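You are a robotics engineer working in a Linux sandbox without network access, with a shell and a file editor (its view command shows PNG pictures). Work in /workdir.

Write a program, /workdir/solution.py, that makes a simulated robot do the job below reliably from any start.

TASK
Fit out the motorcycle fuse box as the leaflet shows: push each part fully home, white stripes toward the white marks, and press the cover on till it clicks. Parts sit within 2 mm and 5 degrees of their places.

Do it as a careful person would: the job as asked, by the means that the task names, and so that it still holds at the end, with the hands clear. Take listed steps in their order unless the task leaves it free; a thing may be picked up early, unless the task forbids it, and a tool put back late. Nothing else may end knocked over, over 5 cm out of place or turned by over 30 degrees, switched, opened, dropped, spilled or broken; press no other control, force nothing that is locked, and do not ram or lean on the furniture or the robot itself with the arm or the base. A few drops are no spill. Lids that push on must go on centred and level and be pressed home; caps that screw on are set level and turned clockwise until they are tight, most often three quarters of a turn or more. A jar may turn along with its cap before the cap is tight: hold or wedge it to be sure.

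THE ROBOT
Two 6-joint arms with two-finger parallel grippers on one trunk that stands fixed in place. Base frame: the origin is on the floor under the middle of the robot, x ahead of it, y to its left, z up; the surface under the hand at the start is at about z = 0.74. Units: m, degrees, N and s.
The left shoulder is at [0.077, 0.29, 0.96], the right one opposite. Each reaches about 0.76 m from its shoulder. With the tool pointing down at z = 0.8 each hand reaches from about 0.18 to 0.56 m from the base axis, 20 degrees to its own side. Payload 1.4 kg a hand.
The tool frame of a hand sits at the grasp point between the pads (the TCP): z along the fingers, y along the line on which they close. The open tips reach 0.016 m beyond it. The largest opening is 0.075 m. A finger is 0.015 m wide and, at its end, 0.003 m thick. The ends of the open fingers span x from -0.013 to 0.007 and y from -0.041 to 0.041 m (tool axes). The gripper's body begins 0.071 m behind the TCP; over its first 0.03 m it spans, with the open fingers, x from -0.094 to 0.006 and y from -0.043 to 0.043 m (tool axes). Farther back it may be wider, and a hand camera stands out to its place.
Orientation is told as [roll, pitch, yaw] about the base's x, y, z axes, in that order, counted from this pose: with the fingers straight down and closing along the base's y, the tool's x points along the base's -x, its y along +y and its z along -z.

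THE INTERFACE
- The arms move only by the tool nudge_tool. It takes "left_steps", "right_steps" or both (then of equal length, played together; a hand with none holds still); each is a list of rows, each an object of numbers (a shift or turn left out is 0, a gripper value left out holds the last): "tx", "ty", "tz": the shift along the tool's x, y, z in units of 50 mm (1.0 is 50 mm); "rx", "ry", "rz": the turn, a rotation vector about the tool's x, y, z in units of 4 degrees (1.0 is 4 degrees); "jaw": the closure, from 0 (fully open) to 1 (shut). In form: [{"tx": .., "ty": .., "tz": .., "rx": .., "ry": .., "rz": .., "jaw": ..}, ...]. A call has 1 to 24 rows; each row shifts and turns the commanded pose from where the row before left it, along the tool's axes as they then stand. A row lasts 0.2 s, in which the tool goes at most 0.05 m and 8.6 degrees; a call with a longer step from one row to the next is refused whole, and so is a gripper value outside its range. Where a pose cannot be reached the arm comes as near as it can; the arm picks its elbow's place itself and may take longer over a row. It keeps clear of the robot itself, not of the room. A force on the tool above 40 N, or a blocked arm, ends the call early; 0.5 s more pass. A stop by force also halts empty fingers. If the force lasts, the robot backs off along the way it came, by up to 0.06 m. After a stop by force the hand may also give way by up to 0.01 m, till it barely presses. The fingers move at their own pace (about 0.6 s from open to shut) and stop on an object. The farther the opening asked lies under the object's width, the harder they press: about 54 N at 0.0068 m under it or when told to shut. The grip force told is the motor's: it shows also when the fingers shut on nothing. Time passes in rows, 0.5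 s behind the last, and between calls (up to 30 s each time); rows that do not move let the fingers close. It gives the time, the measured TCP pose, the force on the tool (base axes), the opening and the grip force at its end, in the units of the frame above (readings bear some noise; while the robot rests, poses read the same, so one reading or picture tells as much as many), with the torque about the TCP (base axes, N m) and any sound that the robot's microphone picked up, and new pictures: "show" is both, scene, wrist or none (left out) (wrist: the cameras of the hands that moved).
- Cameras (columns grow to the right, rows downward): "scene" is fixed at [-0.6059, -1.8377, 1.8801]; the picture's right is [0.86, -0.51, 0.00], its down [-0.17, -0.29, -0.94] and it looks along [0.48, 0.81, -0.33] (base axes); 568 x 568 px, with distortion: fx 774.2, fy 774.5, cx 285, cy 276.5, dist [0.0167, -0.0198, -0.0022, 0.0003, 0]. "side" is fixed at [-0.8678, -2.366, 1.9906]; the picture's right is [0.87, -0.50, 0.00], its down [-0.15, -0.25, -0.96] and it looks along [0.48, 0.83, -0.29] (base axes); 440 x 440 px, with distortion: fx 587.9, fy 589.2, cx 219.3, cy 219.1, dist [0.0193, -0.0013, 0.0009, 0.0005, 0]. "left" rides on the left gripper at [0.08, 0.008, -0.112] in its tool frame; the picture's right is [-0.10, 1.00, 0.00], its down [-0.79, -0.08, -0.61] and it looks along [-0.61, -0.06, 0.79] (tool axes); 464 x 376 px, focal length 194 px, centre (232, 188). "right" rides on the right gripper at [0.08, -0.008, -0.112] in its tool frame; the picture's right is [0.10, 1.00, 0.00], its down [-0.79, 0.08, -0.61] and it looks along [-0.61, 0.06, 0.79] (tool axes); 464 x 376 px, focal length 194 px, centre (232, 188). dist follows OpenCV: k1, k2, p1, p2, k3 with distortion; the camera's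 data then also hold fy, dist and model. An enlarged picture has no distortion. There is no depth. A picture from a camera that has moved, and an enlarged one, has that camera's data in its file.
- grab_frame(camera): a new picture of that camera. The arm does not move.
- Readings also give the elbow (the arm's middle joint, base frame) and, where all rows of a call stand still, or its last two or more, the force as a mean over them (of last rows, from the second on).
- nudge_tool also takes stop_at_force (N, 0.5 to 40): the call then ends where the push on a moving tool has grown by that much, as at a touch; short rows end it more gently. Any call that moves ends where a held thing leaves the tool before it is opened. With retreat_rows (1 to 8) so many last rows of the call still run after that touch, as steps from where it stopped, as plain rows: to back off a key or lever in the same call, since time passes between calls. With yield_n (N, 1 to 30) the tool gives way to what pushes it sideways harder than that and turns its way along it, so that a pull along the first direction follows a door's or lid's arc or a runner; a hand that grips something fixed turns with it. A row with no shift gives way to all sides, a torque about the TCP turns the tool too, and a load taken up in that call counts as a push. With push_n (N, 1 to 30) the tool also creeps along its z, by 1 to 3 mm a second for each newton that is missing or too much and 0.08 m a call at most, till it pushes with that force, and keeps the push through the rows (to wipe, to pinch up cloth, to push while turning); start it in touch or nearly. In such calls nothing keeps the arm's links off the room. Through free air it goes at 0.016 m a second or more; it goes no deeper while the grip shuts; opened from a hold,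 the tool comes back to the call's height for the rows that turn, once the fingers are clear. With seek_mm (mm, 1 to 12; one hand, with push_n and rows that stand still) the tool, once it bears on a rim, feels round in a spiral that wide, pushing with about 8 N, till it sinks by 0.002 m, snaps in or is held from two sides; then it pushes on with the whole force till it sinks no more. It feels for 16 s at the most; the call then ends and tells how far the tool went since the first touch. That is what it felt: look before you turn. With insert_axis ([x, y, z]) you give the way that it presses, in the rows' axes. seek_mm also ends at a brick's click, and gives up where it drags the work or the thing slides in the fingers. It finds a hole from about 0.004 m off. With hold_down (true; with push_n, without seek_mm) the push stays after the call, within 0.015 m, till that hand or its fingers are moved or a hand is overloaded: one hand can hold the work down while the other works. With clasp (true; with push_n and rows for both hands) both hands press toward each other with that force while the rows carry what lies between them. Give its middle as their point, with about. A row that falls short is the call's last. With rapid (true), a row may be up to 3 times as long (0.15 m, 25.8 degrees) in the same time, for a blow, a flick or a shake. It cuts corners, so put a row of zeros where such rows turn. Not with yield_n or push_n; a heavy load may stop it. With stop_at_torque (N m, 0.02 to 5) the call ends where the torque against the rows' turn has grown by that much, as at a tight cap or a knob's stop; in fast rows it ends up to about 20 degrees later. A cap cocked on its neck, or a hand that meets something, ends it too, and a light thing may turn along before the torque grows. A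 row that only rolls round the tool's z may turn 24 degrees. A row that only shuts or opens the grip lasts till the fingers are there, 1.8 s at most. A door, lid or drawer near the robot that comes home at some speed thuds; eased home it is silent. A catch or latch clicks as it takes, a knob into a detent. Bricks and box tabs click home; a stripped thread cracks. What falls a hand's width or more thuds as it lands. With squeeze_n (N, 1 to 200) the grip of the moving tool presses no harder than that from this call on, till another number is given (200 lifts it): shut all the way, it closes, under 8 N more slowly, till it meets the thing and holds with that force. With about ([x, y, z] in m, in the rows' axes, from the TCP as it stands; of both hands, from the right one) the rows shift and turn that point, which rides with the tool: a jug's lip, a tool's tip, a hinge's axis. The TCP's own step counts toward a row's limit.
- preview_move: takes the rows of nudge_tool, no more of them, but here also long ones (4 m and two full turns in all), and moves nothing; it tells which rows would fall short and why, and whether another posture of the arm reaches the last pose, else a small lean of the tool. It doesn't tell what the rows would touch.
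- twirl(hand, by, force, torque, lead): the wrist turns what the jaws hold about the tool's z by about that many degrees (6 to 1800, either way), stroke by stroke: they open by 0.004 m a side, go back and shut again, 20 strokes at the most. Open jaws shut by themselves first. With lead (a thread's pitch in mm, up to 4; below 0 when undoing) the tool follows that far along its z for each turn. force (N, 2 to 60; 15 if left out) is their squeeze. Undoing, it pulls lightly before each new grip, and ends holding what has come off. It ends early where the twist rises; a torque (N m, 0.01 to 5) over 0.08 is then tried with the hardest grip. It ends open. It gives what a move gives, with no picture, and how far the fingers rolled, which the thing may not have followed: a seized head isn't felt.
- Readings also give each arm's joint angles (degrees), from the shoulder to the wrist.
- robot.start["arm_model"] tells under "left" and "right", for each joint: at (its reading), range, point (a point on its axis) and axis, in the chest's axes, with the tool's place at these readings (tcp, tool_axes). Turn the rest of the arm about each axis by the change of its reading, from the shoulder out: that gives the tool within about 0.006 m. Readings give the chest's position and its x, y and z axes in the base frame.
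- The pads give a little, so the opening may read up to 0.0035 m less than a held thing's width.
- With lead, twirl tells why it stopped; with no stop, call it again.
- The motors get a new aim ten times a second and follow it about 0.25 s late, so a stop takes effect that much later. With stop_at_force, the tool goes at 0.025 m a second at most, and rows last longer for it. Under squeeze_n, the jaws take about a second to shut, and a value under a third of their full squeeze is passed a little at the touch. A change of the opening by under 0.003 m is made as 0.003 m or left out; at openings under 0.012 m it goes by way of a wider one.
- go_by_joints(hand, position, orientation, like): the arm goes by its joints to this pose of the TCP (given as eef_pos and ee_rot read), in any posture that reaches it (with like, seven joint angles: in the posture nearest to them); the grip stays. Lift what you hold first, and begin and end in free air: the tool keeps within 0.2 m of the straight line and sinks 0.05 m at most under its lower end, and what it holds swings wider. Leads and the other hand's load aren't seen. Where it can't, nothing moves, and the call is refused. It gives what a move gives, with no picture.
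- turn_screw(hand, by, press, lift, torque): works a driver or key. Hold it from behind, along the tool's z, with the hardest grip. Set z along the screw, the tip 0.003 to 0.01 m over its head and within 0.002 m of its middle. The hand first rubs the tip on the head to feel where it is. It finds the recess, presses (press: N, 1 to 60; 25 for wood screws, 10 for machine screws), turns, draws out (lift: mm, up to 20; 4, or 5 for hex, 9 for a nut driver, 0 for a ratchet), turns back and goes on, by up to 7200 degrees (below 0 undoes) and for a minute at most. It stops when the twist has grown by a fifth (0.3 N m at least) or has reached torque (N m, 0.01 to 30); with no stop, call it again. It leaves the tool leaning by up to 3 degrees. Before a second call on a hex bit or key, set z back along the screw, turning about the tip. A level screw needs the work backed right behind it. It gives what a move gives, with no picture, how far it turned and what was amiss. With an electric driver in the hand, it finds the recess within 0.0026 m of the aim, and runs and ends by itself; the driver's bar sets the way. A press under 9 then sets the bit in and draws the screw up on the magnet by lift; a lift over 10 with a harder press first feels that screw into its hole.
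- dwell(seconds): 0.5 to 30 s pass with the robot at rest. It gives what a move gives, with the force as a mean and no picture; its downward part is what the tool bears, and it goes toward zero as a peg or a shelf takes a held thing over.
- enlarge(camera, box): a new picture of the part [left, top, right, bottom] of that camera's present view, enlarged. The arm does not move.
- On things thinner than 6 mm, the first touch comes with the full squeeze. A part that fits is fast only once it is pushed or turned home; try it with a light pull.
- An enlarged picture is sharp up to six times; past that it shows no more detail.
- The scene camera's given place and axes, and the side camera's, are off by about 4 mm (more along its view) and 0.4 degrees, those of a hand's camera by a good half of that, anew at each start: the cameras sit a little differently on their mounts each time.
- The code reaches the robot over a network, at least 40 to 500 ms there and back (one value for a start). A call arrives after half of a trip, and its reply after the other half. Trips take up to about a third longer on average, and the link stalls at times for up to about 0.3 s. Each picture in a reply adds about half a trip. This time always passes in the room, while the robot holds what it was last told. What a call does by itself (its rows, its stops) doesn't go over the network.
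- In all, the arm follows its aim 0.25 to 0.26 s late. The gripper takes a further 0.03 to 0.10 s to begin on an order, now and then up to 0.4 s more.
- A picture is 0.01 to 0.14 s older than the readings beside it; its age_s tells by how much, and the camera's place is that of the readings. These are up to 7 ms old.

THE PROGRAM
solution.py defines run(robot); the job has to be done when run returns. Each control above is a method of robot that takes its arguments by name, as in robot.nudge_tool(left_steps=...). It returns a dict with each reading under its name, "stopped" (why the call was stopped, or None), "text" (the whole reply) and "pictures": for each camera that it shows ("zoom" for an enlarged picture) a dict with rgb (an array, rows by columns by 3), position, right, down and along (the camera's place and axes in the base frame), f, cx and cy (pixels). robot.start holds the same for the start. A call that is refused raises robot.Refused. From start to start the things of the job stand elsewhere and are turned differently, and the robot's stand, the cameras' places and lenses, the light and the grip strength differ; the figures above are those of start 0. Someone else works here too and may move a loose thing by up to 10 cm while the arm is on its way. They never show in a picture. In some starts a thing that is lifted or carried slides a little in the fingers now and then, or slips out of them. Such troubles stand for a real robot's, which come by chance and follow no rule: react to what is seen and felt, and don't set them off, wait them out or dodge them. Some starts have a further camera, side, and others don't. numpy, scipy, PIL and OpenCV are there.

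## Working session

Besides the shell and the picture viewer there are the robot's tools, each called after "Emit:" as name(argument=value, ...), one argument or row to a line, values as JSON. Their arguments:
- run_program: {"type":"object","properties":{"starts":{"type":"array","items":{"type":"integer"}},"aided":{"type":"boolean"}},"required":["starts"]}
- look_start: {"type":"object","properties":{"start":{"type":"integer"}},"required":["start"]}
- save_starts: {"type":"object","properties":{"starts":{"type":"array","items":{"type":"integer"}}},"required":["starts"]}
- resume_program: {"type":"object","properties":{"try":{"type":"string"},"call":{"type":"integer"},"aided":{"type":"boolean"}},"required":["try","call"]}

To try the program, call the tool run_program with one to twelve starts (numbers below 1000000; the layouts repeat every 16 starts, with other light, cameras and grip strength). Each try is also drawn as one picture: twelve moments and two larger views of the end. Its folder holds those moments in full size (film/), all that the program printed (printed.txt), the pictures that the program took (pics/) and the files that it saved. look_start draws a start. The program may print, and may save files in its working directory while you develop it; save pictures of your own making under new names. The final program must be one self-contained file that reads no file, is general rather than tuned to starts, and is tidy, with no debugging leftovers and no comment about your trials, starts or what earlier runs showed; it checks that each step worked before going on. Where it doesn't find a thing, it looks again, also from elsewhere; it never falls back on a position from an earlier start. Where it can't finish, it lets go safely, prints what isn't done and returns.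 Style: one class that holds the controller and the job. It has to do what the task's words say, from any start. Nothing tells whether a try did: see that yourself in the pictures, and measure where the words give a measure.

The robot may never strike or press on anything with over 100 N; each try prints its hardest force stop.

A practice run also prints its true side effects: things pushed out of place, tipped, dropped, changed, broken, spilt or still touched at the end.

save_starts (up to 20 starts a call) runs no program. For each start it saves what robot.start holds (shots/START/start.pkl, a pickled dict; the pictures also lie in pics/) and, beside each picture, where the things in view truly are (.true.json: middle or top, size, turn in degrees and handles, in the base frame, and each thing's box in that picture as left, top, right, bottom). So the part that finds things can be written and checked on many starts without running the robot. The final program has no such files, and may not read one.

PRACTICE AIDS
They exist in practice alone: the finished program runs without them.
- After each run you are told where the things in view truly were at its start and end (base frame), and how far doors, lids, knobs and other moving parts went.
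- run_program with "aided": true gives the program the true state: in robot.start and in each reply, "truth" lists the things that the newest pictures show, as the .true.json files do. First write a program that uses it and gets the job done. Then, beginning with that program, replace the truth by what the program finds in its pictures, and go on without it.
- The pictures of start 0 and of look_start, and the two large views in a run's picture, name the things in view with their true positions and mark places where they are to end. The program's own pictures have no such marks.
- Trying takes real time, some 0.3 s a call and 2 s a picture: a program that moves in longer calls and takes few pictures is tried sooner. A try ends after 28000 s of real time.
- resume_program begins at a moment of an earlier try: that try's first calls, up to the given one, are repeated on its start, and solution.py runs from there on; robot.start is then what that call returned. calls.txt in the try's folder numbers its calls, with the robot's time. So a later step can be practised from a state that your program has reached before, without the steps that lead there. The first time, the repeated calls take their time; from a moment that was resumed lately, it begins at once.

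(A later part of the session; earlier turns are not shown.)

```bash
cd /workdir && ls && wc -l src/*.py && cat src/a_math.py src/b_arm.py
```

```text
__pycache__
dev
mk
pics
runs
shots
solution.py
src
start0
   74 src/a_math.py
   79 src/b_arm.py
   90 src/c_shape.py
  113 src/d_model.py
  203 src/e_edge.py
   69 src/e_paint.py
  104 src/f_grasp.py
  257 src/g_core.py
  146 src/h_move.py
  212 src/i_plan.py
  156 src/j_survey.py
   93 src/j_track.py
  121 src/k_steps.py
   16 src/m_job.py
 1733 total
import functools
import itertools
from types import SimpleNamespace as Record

import cv2
import numpy as np
from scipy.spatial import ConvexHull
from scipy.spatial.transform import Rotation

MM = 0.001
DEG = np.pi / 180
EX, EY, EZ = np.eye(3)


# ---------------------------------------------------------------- poses

def turn(vector):
    """Rotation matrix of a rotation vector."""
    return cv2.Rodrigues(np.asarray(vector, float))[0]


def turn_of(matrix):
    """Rotation vector of a rotation matrix or pose."""
    return Rotation.from_matrix(matrix[:3, :3]).as_rotvec()


def pose(rotation=None, position=None):
    out = np.eye(4)
    if rotation is not None:
        out[:3, :3] = rotation
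    if position is not None:
        out[:3, 3] = position
    return out


def inverse(m):
    return pose(m[:3, :3].T, -m[:3, :3].T @ m[:3, 3])


def apply(m, points):
    return np.asarray(points) @ m[:3, :3].T + m[:3, 3]


def shifted(m, shift):
    return pose(m[:3, :3], m[:3, 3] + shift)


def nudged(m, twist):
    """The pose shifted by twist[:3] and turned about its own origin by twist[3:]."""
    return pose(turn(twist[3:]) @ m[:3, :3], m[:3, 3] + twist[:3])


def twist_to(a, b):
    """The twist with which nudged(a, twist) is b."""
    return np.r_[b[:3, 3] - a[:3, 3], turn_of(b[:3, :3] @ a[:3, :3].T)]


def apart(a, b):
    """Distance and angle between two poses."""
    twist = twist_to(a, b)
    return np.linalg.norm(twist[:3]), np.linalg.norm(twist[3:])


def unit(vector):
    vector = np.asarray(vector, float)
    return vector / (np.linalg.norm(vector, axis=-1, keepdims=True) + 1e-12)


def frame(y_axis, z_axis):
    """Rotation matrix with these y and z axes."""
    z_axis = unit(z_axis)
    x_axis = unit(np.cross(y_axis, z_axis))
    return np.array([x_axis, np.cross(z_axis, x_axis), z_axis]).T



# ---------------------------------------------------------------- the arms

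SIDES = {"left": 1, "right": -1}
LIMITS = np.array([[-148, -88, -58, -88, -88, -118], [148, 118, 85, 88, 88, 118]]) * DEG
LINKS = [((0, 0, 0), EZ), ((0.02, 0, 0), EY), ((0, 0, 0.264), EY), ((0.245, 0, 0.06), EY),
         ((0.074, 0, 0), EZ), ((0, 0, 0), EX)]
FLANGE = pose(np.array([[0, 0, 1], [0, 1, 0], [-1, 0, 0]]), (0.1663, 0, -0.044))
FINGERS_DOWN = np.diag([-1.0, 1.0, -1.0])
PARKED = np.array([35, 5, 5, 70, 0, 0]) * DEG
STOPS = LIMITS + np.array([[-1.7, -1.7, -14, -1.7, -1.7, -1.7], [1.7] * 6]) * DEG
SLACK = np.array([0.16, 0.35, 0.12, 0.58, 0.56, 0.54]) * DEG        # how far a link trails its command
GIVE = np.array([0.28, 0.2, 0.2, 1.5, 4.5, 3.0]) * DEG              # how far a link yields to 1 N m
PLAY = np.array([0.13, 0.08, 0.02, 0.05, 0.05, 0.05]) * DEG         # how far a link trails its motor

# How large an arm's errors may be: the shift and turn of its base, its joints' zeros, the shift and turn of its tool.
ARM_DOUBTS = np.r_[np.full(3, 25 * MM), np.array([0.15, 0.15, 0.1, 3, 0.8, 0.8, 3, 2, 2]) * DEG,
                   np.full(3, 1.5 * MM), np.full(3, 0.25 * DEG)]


def shoulder(side):
    return np.array([0.06, 0.3 * side, 0.96])


def arm_chain(side, joints):
    """The tool's pose, and a point and the direction of each joint's axis."""
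    rotation, point, points, axes = np.eye(3), shoulder(side), [], []
    for (offset, axis), angle in zip(LINKS, joints):
        point = point + rotation @ offset
        points.append(point)
        axes.append(rotation @ axis)
        rotation = rotation @ turn(axis * angle)
    return pose(rotation, point) @ FLANGE, np.array(points), np.array(axes)


def arm_pose(side, joints):
    return arm_chain(side, joints)[0]


def arm_joints(side, poses):
    """Joint angles, elbow up, for one tool pose or a stack of them; not-a-number where the arm is too short."""
    x, y, z, place = (np.moveaxis(poses[..., :3, k], -1, 0) for k in range(4))
    wrist = ((place - 0.1663 * z - 0.044 * x).T - shoulder(side)).T
    swing = np.arctan2(wrist[1], wrist[0])
    cos, sin = np.cos(swing), np.sin(swing)
    pitch = np.arctan2(-z[2], cos * z[0] + sin * z[1])
    yaw = np.arcsin(np.clip(cos * z[1] - sin * z[0], -1, 1))
    normal = np.array([cos * np.sin(pitch), sin * np.sin(pitch), np.cos(pitch)])
    roll = np.arctan2((normal * y).sum(axis=0), -(normal * x).sum(axis=0))
    out = np.hypot(wrist[0], wrist[1]) - 0.02 - 0.074 * np.cos(pitch)
    up = wrist[2] + 0.074 * np.sin(pitch)
    upper, fore = 0.264, np.hypot(0.245, 0.06)
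    bend = (out ** 2 + up ** 2 - upper ** 2 - fore ** 2) / (2 * upper * fore)
    bend = np.where(np.abs(bend) <= 1, np.arccos(np.clip(bend, -1, 1)), np.nan)
    lean = np.arctan2(out, up) - np.arctan2(fore * np.sin(bend), upper + fore * np.cos(bend))
    elbow = bend - np.arctan2(0.245, 0.06)
    return np.stack([swing, lean, elbow, pitch - lean - elbow, yaw, roll], axis=-1)


def read_pose(reading, name):
    angles = Rotation.from_euler("xyz", reading[name + "_ee_rot"], degrees=True)
    return pose(angles.as_matrix() @ FINGERS_DOWN, reading[name + "_eef_pos"])


def camera_pose(picture):
    axes = np.array([picture["right"], picture["down"], picture["along"]]).T
    return pose(Rotation.from_matrix(axes).as_matrix(), picture["position"])


def rows_between(a, b):
    """The row of nudge_tool that takes the commanded pose from a to b."""
    step = inverse(a) @ b
    values = np.r_[step[:3, 3] / 0.05, turn_of(step) / (4 * DEG)]
    return dict(zip(("tx", "ty", "tz", "rx", "ry", "rz"), map(float, values)))


def jaw_for(opening):
    return float(np.clip(1 - opening / 0.075, 0, 1))
```

```bash
cd /workdir && cat src/c_shape.py src/d_model.py
```

```text
# ---------------------------------------------------------------- shapes, made of convex pieces

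def piece(points, paint=None):
    """A convex solid, or a flat patch, from its corners in mm. Only painted pieces are looked for."""
    points = np.unique(np.round(np.array(points, float), 6), axis=0) * MM
    planes = None
    if np.ptp(points, axis=0).min() > 1e-6:
        planes = np.unique(np.round(ConvexHull(points).equations, 7), axis=0)
    return Record(points=points, planes=planes, paint=paint)


def block(xs, ys, zs, paint=None, bevel=0.0):
    """A block between these bounds in mm, with bevelled edges."""
    points = []
    for ends in itertools.product((0, 1), repeat=3):
        corner = np.array([bounds[end] for bounds, end in zip((xs, ys, zs), ends)], float)
        inward = bevel * (1 - 2 * np.array(ends))
        points += [corner + inward * (1 - axis) for axis in np.eye(3)]
    return piece(points, paint)


def around(middle, size):
    return middle - size / 2, middle + size / 2


def drum(rings, paint=None, middle=(0, 0), sides=40):
    """A solid of revolution about z from its (radius, height) rings in mm."""
    angles = np.arange(sides) * 2 * np.pi / sides
    return piece([(middle[0] + r * np.cos(a), middle[1] + r * np.sin(a), z)
                  for r, z in rings for a in angles], paint)


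def shape(pieces, slants=()):
    """A rigid thing. Slants are the normals of its large faces that lie askew."""
    solids = [p for p in pieces if p.planes is not None]
    corners = np.vstack([p.points for p in solids])
    middle = (corners.min(axis=0) + corners.max(axis=0)) / 2
    return Record(pieces=pieces, solids=solids, points=np.vstack([p.points for p in pieces]),
                  planes=np.vstack([p.planes for p in solids]), corners=corners,
                  first_planes=np.cumsum([0] + [len(p.planes) for p in solids[:-1]]),
                  first_corners=np.cumsum([0] + [len(p.points) for p in solids[:-1]]),
                  axes=unit([EX, EY, EZ, *slants]), middle=middle,
                  radius=np.linalg.norm(corners - middle, axis=1).max())


def gaps(a, place_a, b, place_b):
    """For each solid of shape a (rows) and of shape b (columns), a distance that they are at least apart."""
    axes_a, axes_b = a.axes @ place_a[:3, :3].T, b.axes @ place_b[:3, :3].T
    u, v = axes_a[:4, None], axes_b[:4]
    across = (u[..., [1, 2, 0]] * v[..., [2, 0, 1]] - u[..., [2, 0, 1]] * v[..., [1, 2, 0]]).reshape(-1, 3)
    lengths = np.sqrt((across ** 2).sum(axis=1))
    axes = np.vstack([axes_a, axes_b, across[lengths > 0.05] / lengths[lengths > 0.05, None]])
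    spans = []
    for body, place in ((a, place_a), (b, place_b)):
        along = apply(place, body.corners) @ axes.T
        spans.append([edge.reduceat(along, body.first_corners) for edge in (np.minimum, np.maximum)])
    (low_a, high_a), (low_b, high_b) = spans
    return np.maximum(low_a[:, None] - high_b, low_b - high_a[:, None]).max(axis=2)


def room(body, place, things):
    """How far each solid of a shape is at least from the (shape, pose) pairs, up to 0.1 m."""
    least, middle = np.full(len(body.solids), 0.1), apply(place, body.middle)
    for other, other_place in things:
        if np.linalg.norm(apply(other_place, other.middle) - middle) < body.radius + other.radius + 0.03:
            least = np.minimum(least, gaps(body, place, other, other_place).min(axis=1))
    return least


def ray_spans(body, eye, points):
    """Where rays from the eye (0) through the points (1) enter and leave each solid of a shape."""
    start = body.planes[:, :3] @ eye + body.planes[:, 3]
    slope = (points - eye) @ body.planes[:, :3].T
    slope[np.abs(slope) < 1e-12] = 1e-12
    meet = -start / slope
    enter = np.maximum.reduceat(np.where(slope < 0, meet, -9.0), body.first_planes, axis=1)
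    leave = np.minimum.reduceat(np.where(slope > 0, meet, 9.0), body.first_planes, axis=1)
    return enter, leave


def hidden_by(things, eye, points):
    """Which points are hidden from the eye by any of the (shape, pose) pairs."""
    hidden, near = np.zeros(len(points), bool), 0.03 / np.linalg.norm(points - eye, axis=1)[:, None]
    for body, place in things:
        back = inverse(place)
        enter, leave = ray_spans(body, apply(back, eye), apply(back, points))
        hidden |= ((enter < leave) & (enter < 0.998) & (enter > near)).any(axis=1)
    return hidden



# ---------------------------------------------------------------- the things of the job, in mm
#
# The box's frame lies on the table, with the fuse strip along y and the white marks toward -x.
# A part's frame lies in the middle of its underside and has the box's axes when the part sits home.

TABLE = 0.74
SOCKET_TOP = 34
STRIP_X = -42
KEYED = ("module", "relay", "flasher")
FUSE_COLOURS = ("red", "green", "blue", "orange", "yellow", "purple")

# The colour steps, inside minus outside, that the outline of each paint may make. Others may step any way.
CONTRAST = {paint: np.array(steps, np.float32).reshape(-1, 3).T for paint, steps in {
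    "light": (0.33, 0.33, 0.33), "slot": (-0.33, -0.33, -0.33), "black": (-0.33, -0.33, -0.33),
    "white": (0.4, 0.3, 0.25), "brown": [(0.6, -1.1, 0.1), (1, -0.7, -0.2)], "red": (0.7, -0.5, -0.3),
    "green": (-0.6, 0.7, -0.2), "blue": (-0.55, -0.1, 0.65), "orange": (0.65, -0.1, -0.6),
    "yellow": (0.4, 0.35, -0.75), "purple": (0.25, -0.75, 0.5), "slate": (-0.7, -0.3, 0.4),
    "clear": [(-1.3, 0, 1.4), (0.3, 0.33, 0.37)], "paper": [(-1, 0, 1.2), (0.4, 0.4, 0.4)]}.items()}

# Blades as (x, y, whether the blade's width runs along x).
BLADES = {"module": [(2, y, True) for y in (17, 9, 1, -16)],
          "diode": [(0, y, True) for y in (5, -5)],
          "relay": [(8, 0, False), (-7, 0, True), (0, 8.5, True), (0, -8.5, True)],
          "flasher": [(6, 0, False), (-5, 0, True)],
          "fuse": [(x, 0, True) for x in (4.6, -4.6)]}

# The leaflet's order: name, kind, paint, and the middle of the socket.
LEAFLET = [("ignition module", "module", "blue", 62, 40), ("diode", "diode", "brown", 62, -50),
           ("start relay", "relay", "black", 10, 75), ("lights relay", "relay", "black", 10, 25),
           ("fan relay", "relay", "black", 10, -25), ("flasher", "flasher", "can", 10, -75),
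           *((colour + " fuse", "fuse", colour, STRIP_X, 65 - 26 * i) for i, colour in enumerate(FUSE_COLOURS)),
           ("cover", "cover", "clear", STRIP_X, 0)]


def blades(kind, width, length):
    sections = ((0, width, 0.8), (1.5 - length, width, 0.8), (-length, width - 1.6, 0.3))
    return [piece([(x + a * (wide if along else thick), y + b * (thick if along else wide), z)
                   for z, wide, thick in sections for a in (-0.5, 0.5) for b in (-0.5, 0.5)], "metal")
            for x, y, along in BLADES[kind]]


def stripe(face, top):
    return block((face - 0.4, face + 4), (-8, 8), (top - 8, top + 0.4), "white")


def part_shape(kind, paint):
    if kind == "module":
        return shape([block((-12, 12), (-27, 27), (0, 42), paint, 2), stripe(-12, 42), *blades(kind, 6.3, 10)])
    if kind == "diode":
        return shape([block((-6.5, 6.5), (-10, 10), (0, 17), paint, 1), *blades(kind, 6.3, 8)])
    if kind == "relay":
        return shape([block((-14, 14), (-14, 14), (0, 26), paint, 1.5), stripe(-14, 26), *blades(kind, 6.3, 10)])
    if kind == "flasher":
        return shape([drum([(15, 5), (15, 32.5), (13.5, 34)], paint), stripe(-14.8, 34),
                      drum([(15.1, 0), (15.1, 5)], "black"), *blades(kind, 6.3, 10.2)])
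    if kind == "fuse":
        return shape([block((-9.15, 9.15), (-2.3, 2.3), (0, 10.9), paint, 0.4),
                      block((-9.55, 9.55), (-2.7, 2.7), (10.4, 12.4), paint, 0.4), *blades(kind, 5.2, 6.8)])
    if kind == "cover":
        return shape([block((-17.5, 17.5), (-79.5, 79.5), (-8, 16), paint)])
    length, width = {"fuse holder": (160, 130), "relay holder": (140, 170)}[kind]
    return shape([block(around(0, length), around(0, width), (0, 16), paint)])


def leaflet_shape():
    """The board, with the middle of its lower edge at the origin, and its stand."""
    return shape([piece([(x + behind, y, z) for x, z in ((0, 2), (134, 265)) for y in (-210, 210) for behind in (0, 3)], "paper"),
                  piece([(x, y, z) for x, z in ((8, 0), (134, 250), (193, 0)) for y in (-170, 170)])], [(-0.89, 0, 0.45)])


def box_shape():
    level = (SOCKET_TOP, SOCKET_TOP)
    sizes = {"module": (26.3, 56.3), "diode": (16.3, 22.3), "relay": (30.3, 30.3), "flasher": (32.3, 32.3),
             "cover": (28.3, 152.3)}
    pieces = [block((-79.7, 83.7), (-99.8, 99.8), (2.8, 22.1), "black", 2.9),
              block((-86.3, 92.6), (-124.7, 124.7), (0, 2.8), "metal"),
              block(around(STRIP_X, 36), (-80, 80), (22, 26)),
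              block((43, 58), (-140, -100), (0, 20)), block((52, 80), (-151, -128), (0, 20)),
              block((75, 150), (-154, -137), (0, 20)), block((147, 181), (-164, -132), (0, 22)),
              *(block(around(x, 11), around(y, 11), (0, 7)) for x in (-78, 84) for y in (-115, 115))]
    for _, kind, _, x, y in LEAFLET:
        if kind in sizes:
            xs, ys = around(x, sizes[kind][0]), around(y, sizes[kind][1])
            pieces += [block(xs, ys, level, "light"), block(xs, ys, (22, SOCKET_TOP - 0.05))]
        wide, thick = (7.2, 2.6) if kind == "fuse" else (8.3, 2.8)
        pieces += [block(around(x + dx, wide if along else thick), around(y + dy, thick if along else wide),
                         level, "slot") for dx, dy, along in BLADES.get(kind, ())]
    return shape(pieces)


LOW_AIR = shape([block((100, 1300), (-900, 900), (-100, 25))]), pose(None, TABLE * EZ)


@functools.lru_cache(maxsize=None)
def hand_shape(side, opening):
    """A gripper in its tool frame, at an opening in mm. Its first two solids are the fingertips."""
    inner = opening / 2
    sections = [[(6.9, 0, 14.8), (-3.9, 0, 14.8), (7, 2.8, 15.8), (-2.9, 2.8, 15.8), (-16.6, 0, 0),
                 (7, 0, -13.5), (7.5, 7.8, -13.5), (-25, 0, -13.5), (-22, 4, -13.5)],
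                [(7, 0, -13), (7.5, 7.8, -13), (-27, 0, -13), (-27, 7.8, -13),
                 (7, 0, -31.4), (7.5, 15, -31.4), (-42.5, 0, -31.4), (-42.5, 15, -31.4)],
                [(7, 0, -31), (7.5, 15, -31), (-42.5, 0, -31), (-42.5, 15, -31),
                 (7, 0, -58), (7.5, 25, -58), (-90, 0, -58), (-90, 25, -58)]]
    fingers = [piece([(x, way * (inner + y), z) for x, y, z in section], None if k else "black")
               for k, section in enumerate(sections) for way in (1, -1)]
    wide = max(43, inner + 26)
    camera = apply(pose(turn(-38 * DEG * EY), (87, 8 * side, -121.5)), block(*[(-12, 12)] * 3).points / MM)
    body = [block((-95, 8), (-wide, wide), (-85, -56)), block((-74, -14), (-30, 30), (-200, -85), bevel=14),
            piece(camera), block((-20, 80), (-14, 14), (-135, -112))]
    return shape(fingers + body, [(-0.79, 0, 0.62), (0.62, 0, 0.79), (-0.5, 0, 0.87),
                                  (0, 0.98, 0.17), (0, -0.98, 0.17)])
```

```bash
cd /workdir && cat src/e_edge.py src/e_paint.py src/f_grasp.py
```

```text
# ---------------------------------------------------------------- fitting shapes to pictures

def project(view, points):
    """Pixel places (array indices) and depths of points given in the frame of view.camera."""
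    local = (points - view.camera[:3, 3]) @ view.camera[:3, :3]
    depth = np.maximum(local[..., 2], 1e-3)
    return local[..., :2] / depth[..., None] * view.f + view.centre - 0.5, local[..., 2]


def sight(view, pixels):
    """Directions of the rays through pixels."""
    flat = (np.asarray(pixels, float) + 0.5 - view.centre) / view.f
    return unit(np.concatenate([flat, np.ones_like(flat[..., :1])], -1) @ view.camera[:3, :3].T)


def inside(view, pixels, margin=2):
    height, width = view.rgb.shape[:2]
    return ((pixels >= margin) & (pixels <= np.array([width, height]) - 1 - margin)).all(axis=-1)


def sample(image, pixels):
    pixels = pixels.astype(np.float32)
    return cv2.remap(image, pixels[..., 0], pixels[..., 1], cv2.INTER_LINEAR, borderMode=cv2.BORDER_REPLICATE)


def outline(body, place, view, spacing):
    """Points along the visible outlines of a shape's painted pieces, with their outward normals."""
    eye = apply(inverse(place), view.camera[:3, 3])
    all_pixels, all_depths = project(view, apply(place, body.points))
    starts, ends, owners, first = [], [], [], 0
    for index, part in enumerate(body.pieces):
        own = slice(first, first + len(part.points))
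        first = own.stop
        if part.paint and all_depths[own].min() > 0.015:
            hull = own.start + cv2.convexHull(all_pixels[own].astype(np.float32), returnPoints=False)[:, 0]
            starts.append(hull)
            ends.append(np.r_[hull[1:], hull[0]])
            owners.append(np.full(len(hull), index))
    if not starts:
        return None
    starts, ends, owners = map(np.concatenate, (starts, ends, owners))
    along = all_pixels[ends] - all_pixels[starts]
    lengths = np.linalg.norm(along, axis=1)
    counts = np.minimum(np.ceil((lengths - 1.5) / spacing), 80).clip(0).astype(int)
    side = np.repeat(np.arange(len(counts)), counts)
    share = ((np.arange(len(side)) - np.repeat(np.cumsum(counts) - counts, counts) + 0.5) / counts[side])[:, None]
    local = body.points[starts[side]] * (1 - share) + body.points[ends[side]] * share
    normals = unit(along[side][:, ::-1] * [1, -1])
    owners, weights = owners[side], np.minimum(lengths[side] / counts[side] / spacing, 1.0)
    pixels, depths = project(view, apply(place, local))
    keep = inside(view, pixels)
    if not keep.any():
        return None
    local, normals, owners, weights, pixels, depths = (
        a[keep] for a in (local, normals, owners, weights, pixels, depths))
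    paints = np.array([p.paint or "" for p in body.pieces])[owners]
    # An outline shows only where the ray just outside it is free and meets no like-painted piece behind.
    ranges = np.linalg.norm(local - eye, axis=1)[:, None]

    def beside(step):
        return view.camera[:3, 3] + sight(view, pixels + step * normals) * ranges

    enter, leave = ray_spans(body, eye, apply(inverse(place), beside(1)))
    alike = paints[:, None] == np.array([p.paint or "" for p in body.solids])
    keep = ~((enter < leave) & (leave > 0) & (alike | (enter < 1 - 0.8 * MM / ranges))).any(axis=1)
    for step in (-3, 3):
        keep &= ~hidden_by(view.blockers, view.camera[:3, 3], beside(step))
    if not keep.any():
        return None
    return Record(local=local[keep], pixels=pixels[keep], normals=normals[keep], weights=weights[keep],
                  paints=paints[keep], owners=owners[keep])


def edge_strength(paints, step, level):
    """How well colour steps (inside minus outside) suit the outlines of pieces with these paints."""
    strength = np.zeros(step.shape[:-1], np.float32)
    for paint in set(paints):
        own = paints == paint
        contrast = CONTRAST.get(paint)
        if contrast is None:
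            grey = step[own].mean(axis=-1)
            strength[own] = np.sqrt(grey ** 2 + 3 * ((step[own] - grey[..., None]) ** 2).sum(axis=-1))
        else:
            strength[own] = (step[own] @ contrast).max(axis=-1)
    return strength / (level + 25)


def find_edges(view, line, reach):
    """For each outline point, the offset in pixels to the best edge along its normal, and its strength."""
    offsets = np.arange(-reach - 2, reach + 3)
    tangents = line.normals[:, ::-1] * [1, -1]
    track = line.pixels[:, None] + offsets[:, None] * line.normals[:, None]
    colours = sum(sample(view.rgb, track + t * tangents[:, None]) for t in (-1.2, 0, 1.2)) / 3
    step = colours[:, :-2] - colours[:, 2:]
    strength = edge_strength(line.paints, step, colours.mean(axis=(1, 2))[:, None])
    middle = strength[:, 1:-1]
    peak = (middle >= strength[:, :-2]) & (middle > strength[:, 2:]) & (middle > 0)
    merit = np.where(peak, np.sqrt(middle.clip(0, 0.3)) * np.exp(-0.5 * (offsets[2:-2] / (0.8 * reach)) ** 2), 0)
    rows, best = np.arange(len(merit)), merit.argmax(axis=1)
    left, top, right = (strength[rows, best + k] for k in range(3))
    fine = 0.5 * (left - right) / np.minimum(left - 2 * top + right, -1e-6)
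    return offsets[2:-2][best] + fine.clip(-0.5, 0.5), np.where(merit[rows, best] > 0, top, 0)


def pixel_slopes(view, line, place):
    """How far each outline point moves along its normal, in pixels, for a twist of the shape."""
    points = apply(place, line.local)
    local = (points - view.camera[:3, 3]) @ view.camera[:3, :3]
    push = np.c_[line.normals, -(line.normals * local[:, :2]).sum(axis=1) / local[:, 2]] * view.f / local[:, 2:]
    push = push @ view.camera[:3, :3].T
    return np.c_[push, np.cross(points - place[:3, 3], push)]


def belief(shift, tilt, axes=None):
    """Information matrix of a pose known to within these spreads (mm, degrees) along the given axes."""
    spreads = np.r_[np.ones(3) * shift * MM, np.ones(3) * tilt * DEG]
    axes = np.kron(np.eye(2), np.eye(3) if axes is None else axes[:3, :3])
    return axes @ np.diag(spreads ** -2.0) @ axes.T


def fit_edges(body, place, views, prior, expected=None, reaches=(6, 4, 3, 2), spacing=5):
    """Refines a pose so that the shape's outlines lie on edges. Gives the pose, its information and support."""
    expected = place if expected is None else expected
    result = Record(pose=place, info=prior, support=0.0, count=0.0, by_paint={})
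    for reach in reaches:
        slopes, offsets, strengths, weights, paints = [], [], [], [], []
        for view in views:
            line = outline(body, place, view, spacing)
            if line is not None:
                offset, strength = find_edges(view, line, reach)
                slopes.append(pixel_slopes(view, line, place))
                offsets.append(offset)
                strengths.append(strength)
                weights.append(line.weights)
                paints.append(line.paints)
        if not slopes:
            return result
        slopes, offsets, strengths, weights, paints = map(
            np.concatenate, (slopes, offsets, strengths, weights, paints))
        clear = (strengths.clip(0, 0.12) / 0.12) ** 2
        pull, twist = twist_to(place, expected), np.zeros(6)
        for scale in np.geomspace(0.7 * reach, max(0.6, 0.25 * reach), 5):
            trust = weights * clear / (1 + ((offsets - slopes @ twist) / scale) ** 2) ** 2
            info = prior + (slopes.T * trust) @ slopes
            twist = np.linalg.solve(info, slopes.T @ (trust * offsets) + prior @ pull)
        place = nudged(place, twist)
        hits = weights * np.sqrt(clear) * np.exp(-0.5 * (offsets - slopes @ twist) ** 2)
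        result = Record(pose=place, info=info, support=hits.sum() / weights.sum(), count=weights.sum(),
                        by_paint={p: (hits[paints == p].sum(), weights[paints == p].sum()) for p in set(paints)})
    return result


def evidence(fit):
    """Outline that a fit explains counts for it, and outline that it does not find against it."""
    return sum((hits - 0.45 * count) * (0.3 if paint == "can" else 1) for paint, (hits, count) in fit.by_paint.items())


def edge_maps(view, paint, shrink):
    """Strength of this paint's outline at each pixel of the shrunk picture, for eight outward directions."""
    if (paint, shrink) not in view.cache:
        small = cv2.resize(view.rgb, None, fx=1 / shrink, fy=1 / shrink, interpolation=cv2.INTER_AREA)
        small = cv2.GaussianBlur(small, (0, 0), 0.6)
        level = cv2.blur(small.mean(axis=2), (7, 7))
        dx, dy = (cv2.Sobel(small, -1, a, 1 - a, scale=0.25) for a in (1, 0))
        maps = np.array([edge_strength(np.array([paint]), -(np.cos(a) * dx + np.sin(a) * dy)[None], level)[0]
                         for a in np.arange(12) * np.pi / 6])
        across = np.abs(np.roll(maps, 3, axis=0))
        maps = ((maps - 0.6 * across).clip(0, 0.2) / 0.2).astype(np.float32)
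        view.cache[paint, shrink] = np.array([cv2.GaussianBlur(m, (0, 0), 0.8) for m in maps])
    return view.cache[paint, shrink]


def slide_search(body, place, view, radius, shrink):
    """Slides a shape across the line of sight by up to radius pixels. Gives the best score and pose."""
    line = outline(body, place, view, 2.5 * shrink)
    if line is None:
        return 0.0, place
    span = int(np.ceil(radius / shrink))
    cells = np.round((line.pixels + 0.5) / shrink - 0.5).astype(int)
    ways = np.round(np.arctan2(line.normals[:, 1], line.normals[:, 0]) * 6 / np.pi).astype(int) % 12
    total = np.zeros((2 * span + 1, 2 * span + 1), np.float32)
    for paint in set(line.paints):
        if (paint, shrink, span) not in view.cache:
            view.cache[paint, shrink, span] = np.pad(edge_maps(view, paint, shrink),
                                                     ((0, 0), (span, span + 1), (span, span + 1)))
        maps = view.cache[paint, shrink, span]
        for i in np.flatnonzero(line.paints == paint):
            u, v = cells[i]
            total += line.weights[i] * maps[ways[i], v:v + 2 * span + 1, u:u + 2 * span + 1]
    steps = np.arange(-span, span + 1)
    total *= 1 - 0.1 * (steps[:, None] ** 2 + steps ** 2) / span ** 2
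    v, u = np.unravel_index(total.argmax(), total.shape)
    pivot = apply(place, line.local).mean(axis=0)
    pixel = project(view, pivot)[0]
    before, after = sight(view, pixel), sight(view, pixel + shrink * np.array([u - span, v - span]))
    shift = (after - before) * np.linalg.norm(pivot - view.camera[:3, 3])
    return total[v, u] / (line.weights.sum() + 5), shifted(place, shift)



def convincing(part, fit):
    return fit.count > 25 and fit.support > (0.45 if part.kind in ("flasher", "cover") else 0.55)


# ---------------------------------------------------------------- telling paints apart

GREY = np.array([0.917, 0.974, 1.12])
# Each paint's colour as a multiple of the table's.
COLOURS = {"table": (1, 1, 1), "grey": GREY, "red": (1.21, 0.43, 0.45), "green": (0.51, 1.17, 0.79),
           "blue": (0.45, 0.78, 1.5), "orange": (1.47, 1.05, 0.65), "yellow": (1.55, 1.46, 0.69),
           "purple": (0.93, 0.62, 1.37), "brown": (0.78, 0.61, 0.56)}
# The paints without colour differ by their brightness, as a multiple of the table's.
GREYS = {"black": (0, 0.68), "slate": (0.58, 0.98), "clear": (0.8, 1.3), "can": (0, 9)}


def tones(ratios):
    """Two measures of hue and a weak one of brightness."""
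    logs = np.log(ratios)
    return np.stack([logs[..., 0] - logs[..., 1], logs[..., 2] - logs[..., 1], 0.25 * logs.mean(axis=-1)], axis=-1)


def swatches():
    """The tones that each paint may take in shade and under glare, and the paint of each."""
    shades = {"table": (0.35, 0.5, 0.7, 1, 1.3), "grey": np.geomspace(0.15, 2.2, 10)}
    found = [(paint, np.array(colour) * shade + GREY * glare) for paint, colour in COLOURS.items()
             for shade in shades.get(paint, (0.6, 0.8, 1.1))
             for glare in ((0,) if paint in shades else (0, 0.15) if paint == "brown" else (0, 0.15, 0.4, 0.8))]
    return tones(np.array([colour for _, colour in found])).astype(np.float32), np.array([paint for paint, _ in found])


SWATCH_TONES, SWATCH_PAINTS = swatches()


def painted(view, paint):
    """Which pixels of the picture, halved in size, show this paint."""
    if "paints" not in view.cache:
        small = cv2.GaussianBlur(cv2.resize(view.rgb, None, fx=0.5, fy=0.5, interpolation=cv2.INTER_AREA), (0, 0), 0.5)
        ratios = (small + 6) / (view.table + 6)
        bare = np.linalg.norm(tones(ratios)[..., :2], axis=-1) < 0.06
        if bare.mean() > 0.05:
            ratios = ratios / np.median(ratios[bare], axis=0)
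        nearness = 2 * tones(ratios) @ SWATCH_TONES.T - (SWATCH_TONES ** 2).sum(axis=1)
        view.cache["paints"] = SWATCH_PAINTS[nearness.argmax(axis=-1)], ratios.mean(axis=-1)
    paints, brightness = view.cache["paints"]
    if paint in GREYS:
        return (paints == "grey") & (brightness > GREYS[paint][0]) & (brightness < GREYS[paint][1])
    return paints == paint


def silhouettes(view, things):
    """Which pixels of the picture, halved in size, are covered by these (shape, pose) pairs."""
    mask = np.zeros(np.array(view.rgb.shape[:2]) // 2, np.uint8)
    for body, place in things:
        for solid in body.solids:
            pixels, depths = project(view, apply(place, solid.points))
            if depths.min() > 0.01:
                cv2.fillConvexPoly(mask, cv2.convexHull(np.round(pixels / 2).clip(-9999, 9999).astype(np.int32)), 1)
    return mask > 0


def shows_paint(view, thing, place):
    """Whether a thing at this pose would cover pixels of its own paint."""
    painted_solids = Record(solids=[solid for solid in thing.shape.solids if solid.paint == thing.paint])
    mask = silhouettes(view, [(painted_solids, place)]) & ~silhouettes(view, view.hands)
    return painted(view, "grey" if thing.paint in GREYS else thing.paint)[mask].sum() > 0.4 * mask.sum()


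def at_height(view, pixels, height):
    """Where the rays through pixels come down to a height."""
    rays, eye = sight(view, pixels), view.camera[:3, 3]
    return eye + rays * ((height - eye[2]) / np.minimum(rays[..., 2:], -0.05))


# ---------------------------------------------------------------- ways to hold a part

PAD = np.array([(7, 15), (-4, 15), (-16.5, 0), (-25, -13), (7, -13)]) * MM      # a finger's inner face: tool x, z
TIPS = np.array([(7, 15.8), (-3.9, 15.8), (-16.6, 0), (-27, -13), (7.5, -13)]) * MM
HAND_MARGINS = np.array([0, 0, 1, 1, 2.5, 2.5, 4, 5, 5, 5]) * MM                # for each solid of a gripper
RISE = 0.04                                                                     # the height of an approach
HANDING, UNPLANNED = 0.8, 12.0                                                  # costs of steps in a plan
LEAST_SUPPORT = {"can": 0.52, "slate": 0.8}                                      # of a fit, for a thing to count as found
SQUEEZE = {"cover": 18}
TURNS = Rotation.random(1500, 0).as_matrix()


def new_part(name, kind, paint, x=0, y=0):
    body = part_shape(kind, paint)
    points = np.vstack([p.points for p in body.solids if p.paint not in ("metal", "white")])
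    return Record(name=name, kind=kind, paint=paint, shape=body, body=points, pose=None, last_seen=None,
                  home=False, seat_holds={},
                  middle=(points.min(axis=0) + points.max(axis=0)) / 2, length=-body.corners[:, 2].min(),
                  seat=pose(None, np.array([x, y, SOCKET_TOP]) * MM))


def hold_at(part, place, width):
    """A hold with the tool at this pose in the part's frame: how much of the pads bears on the part, and where."""
    points = part.body
    plane = place[:3, [0, 2]]
    face = cv2.convexHull(((points - place[:3, 3]) @ plane / MM).astype(np.float32))
    area, patch = cv2.intersectConvexConvex(face, (PAD / MM).astype(np.float32))
    spot = place[:3, 3] + plane @ patch[:, 0].mean(axis=0) * MM - part.middle if area > 0 else np.zeros(3)
    return Record(pose=place, width=width, area=area, spot=spot, seating={}, onward={})


def holds(part, closings, floor, toward, tilts):
    """Holds that close along these axes, tilted from pointing toward, with the fingers above a (normal, height)."""
    points, middle, found = part.body, part.middle, {}
    for closing in closings:
        span = (part.shape.corners if abs(closing[2]) > 0.3 else points) @ closing
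        centre = middle + closing * ((span.max() + span.min()) / 2 - middle @ closing)
        straight = unit(toward - closing * (toward @ closing))
        rise = unit(floor[0] - closing * (floor[0] @ closing))
        aside = np.cross(closing, straight)
        for way, tilt in itertools.product((1, -1), tilts):
            rotation = frame(way * closing, turn(closing * tilt * DEG) @ straight)
            tips = TIPS @ rotation[:, [0, 2]].T
            lowest = (tips @ floor[0]).min() - abs(closing @ floor[0]) * (np.ptp(span) / 2 + 8 * MM)
            wide, deep = np.ptp(points @ aside), np.ptp(points @ straight)
            for across, depth in itertools.product((0, 0.14, -0.14, 0.28, -0.28, 0.42, -0.42), (1, 0.67, 0.45)):
                position = centre + aside * (across * wide - tips[:2].mean(axis=0) @ aside)
                position = position + straight * (min(depth * deep, depth * 0.03) - deep / 2 - (tips @ straight).max())
                position = position + rise * max(0, floor[1] - lowest - position @ floor[0]) / (rise @ floor[0])
                key = (*closing, way, tilt, *np.round(position / (1.5 * MM)))
                if key not in found:
                    found[key] = hold_at(part, pose(rotation, position), np.ptp(span))
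    return [hold for hold in found.values() if hold.area > 15]


def seats_of(part):
    """The poses in the box's frame at which a part is home."""
    return [part.seat, part.seat @ pose(turn(np.pi * EZ))][:1 + (part.kind not in KEYED)]


def drawn_back(place, distance):
    return shifted(place, -distance * place[:3, 2])


def finger_marks(opening):
    """Points along the edges of the fingers, in the tool's frame."""
    rim = np.vstack([np.linspace(a, b, 7) for a, b in zip(TIPS, np.roll(TIPS, -1, axis=0))])
    return np.array([(x, way * (opening / 2 + out), z) for x, z in rim for way in (1, -1) for out in (0, 3 * MM)])


def resting_axes(part):
    """The axes of a part that can point up while it lies at rest."""
    if part.kind == "flasher":
        return [turn(a * DEG * EZ) @ EX for a in range(0, 360, 30)] + [-EZ]
    if part.kind in ("relay", "module"):
        return [EX, -EX, EY, -EY, -EZ]
    return {"fuse": [EY, -EY], "diode": [EX, -EX, EY, -EY, -EZ]}.get(part.kind, [EZ])


def alike(part, a, b):
    """Whether a part at these two poses is turned about the same way, as far as one can tell."""
    flips = [pose(), pose(turn(np.pi * EZ))][:1 + (part.kind not in KEYED)]
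    return min(apart(a @ flip, b)[1] for flip in flips) < 25 * DEG


def resting(part, up, yaw=0.0):
    """The pose of a part that lies with this axis up, with its middle over the origin of a level surface."""
    rotation = turn(yaw * EZ) @ frame(EX if abs(up[0]) < 0.7 else EY, up).T
    return pose(rotation, -(rotation @ part.shape.middle) * (1, 1, 0) - (part.shape.corners @ up).min() * EZ)


def stable_up(part, place):
    """The axis of a part that will point up once it lies flat."""
    up = place[2, :3]
    if part.kind == "flasher" and abs(up[2]) < 0.7:
        return unit(up * (1, 1, 0))
    return np.eye(3)[np.abs(up).argmax()] * np.sign(up[np.abs(up).argmax()])


def handing_cost(gap):
    """The cost of a change of hands with this gap between them."""
    return np.where(gap >= MM, HANDING + 2 * np.clip(1 - gap / (4.5 * MM), 0, 1), np.inf)
```

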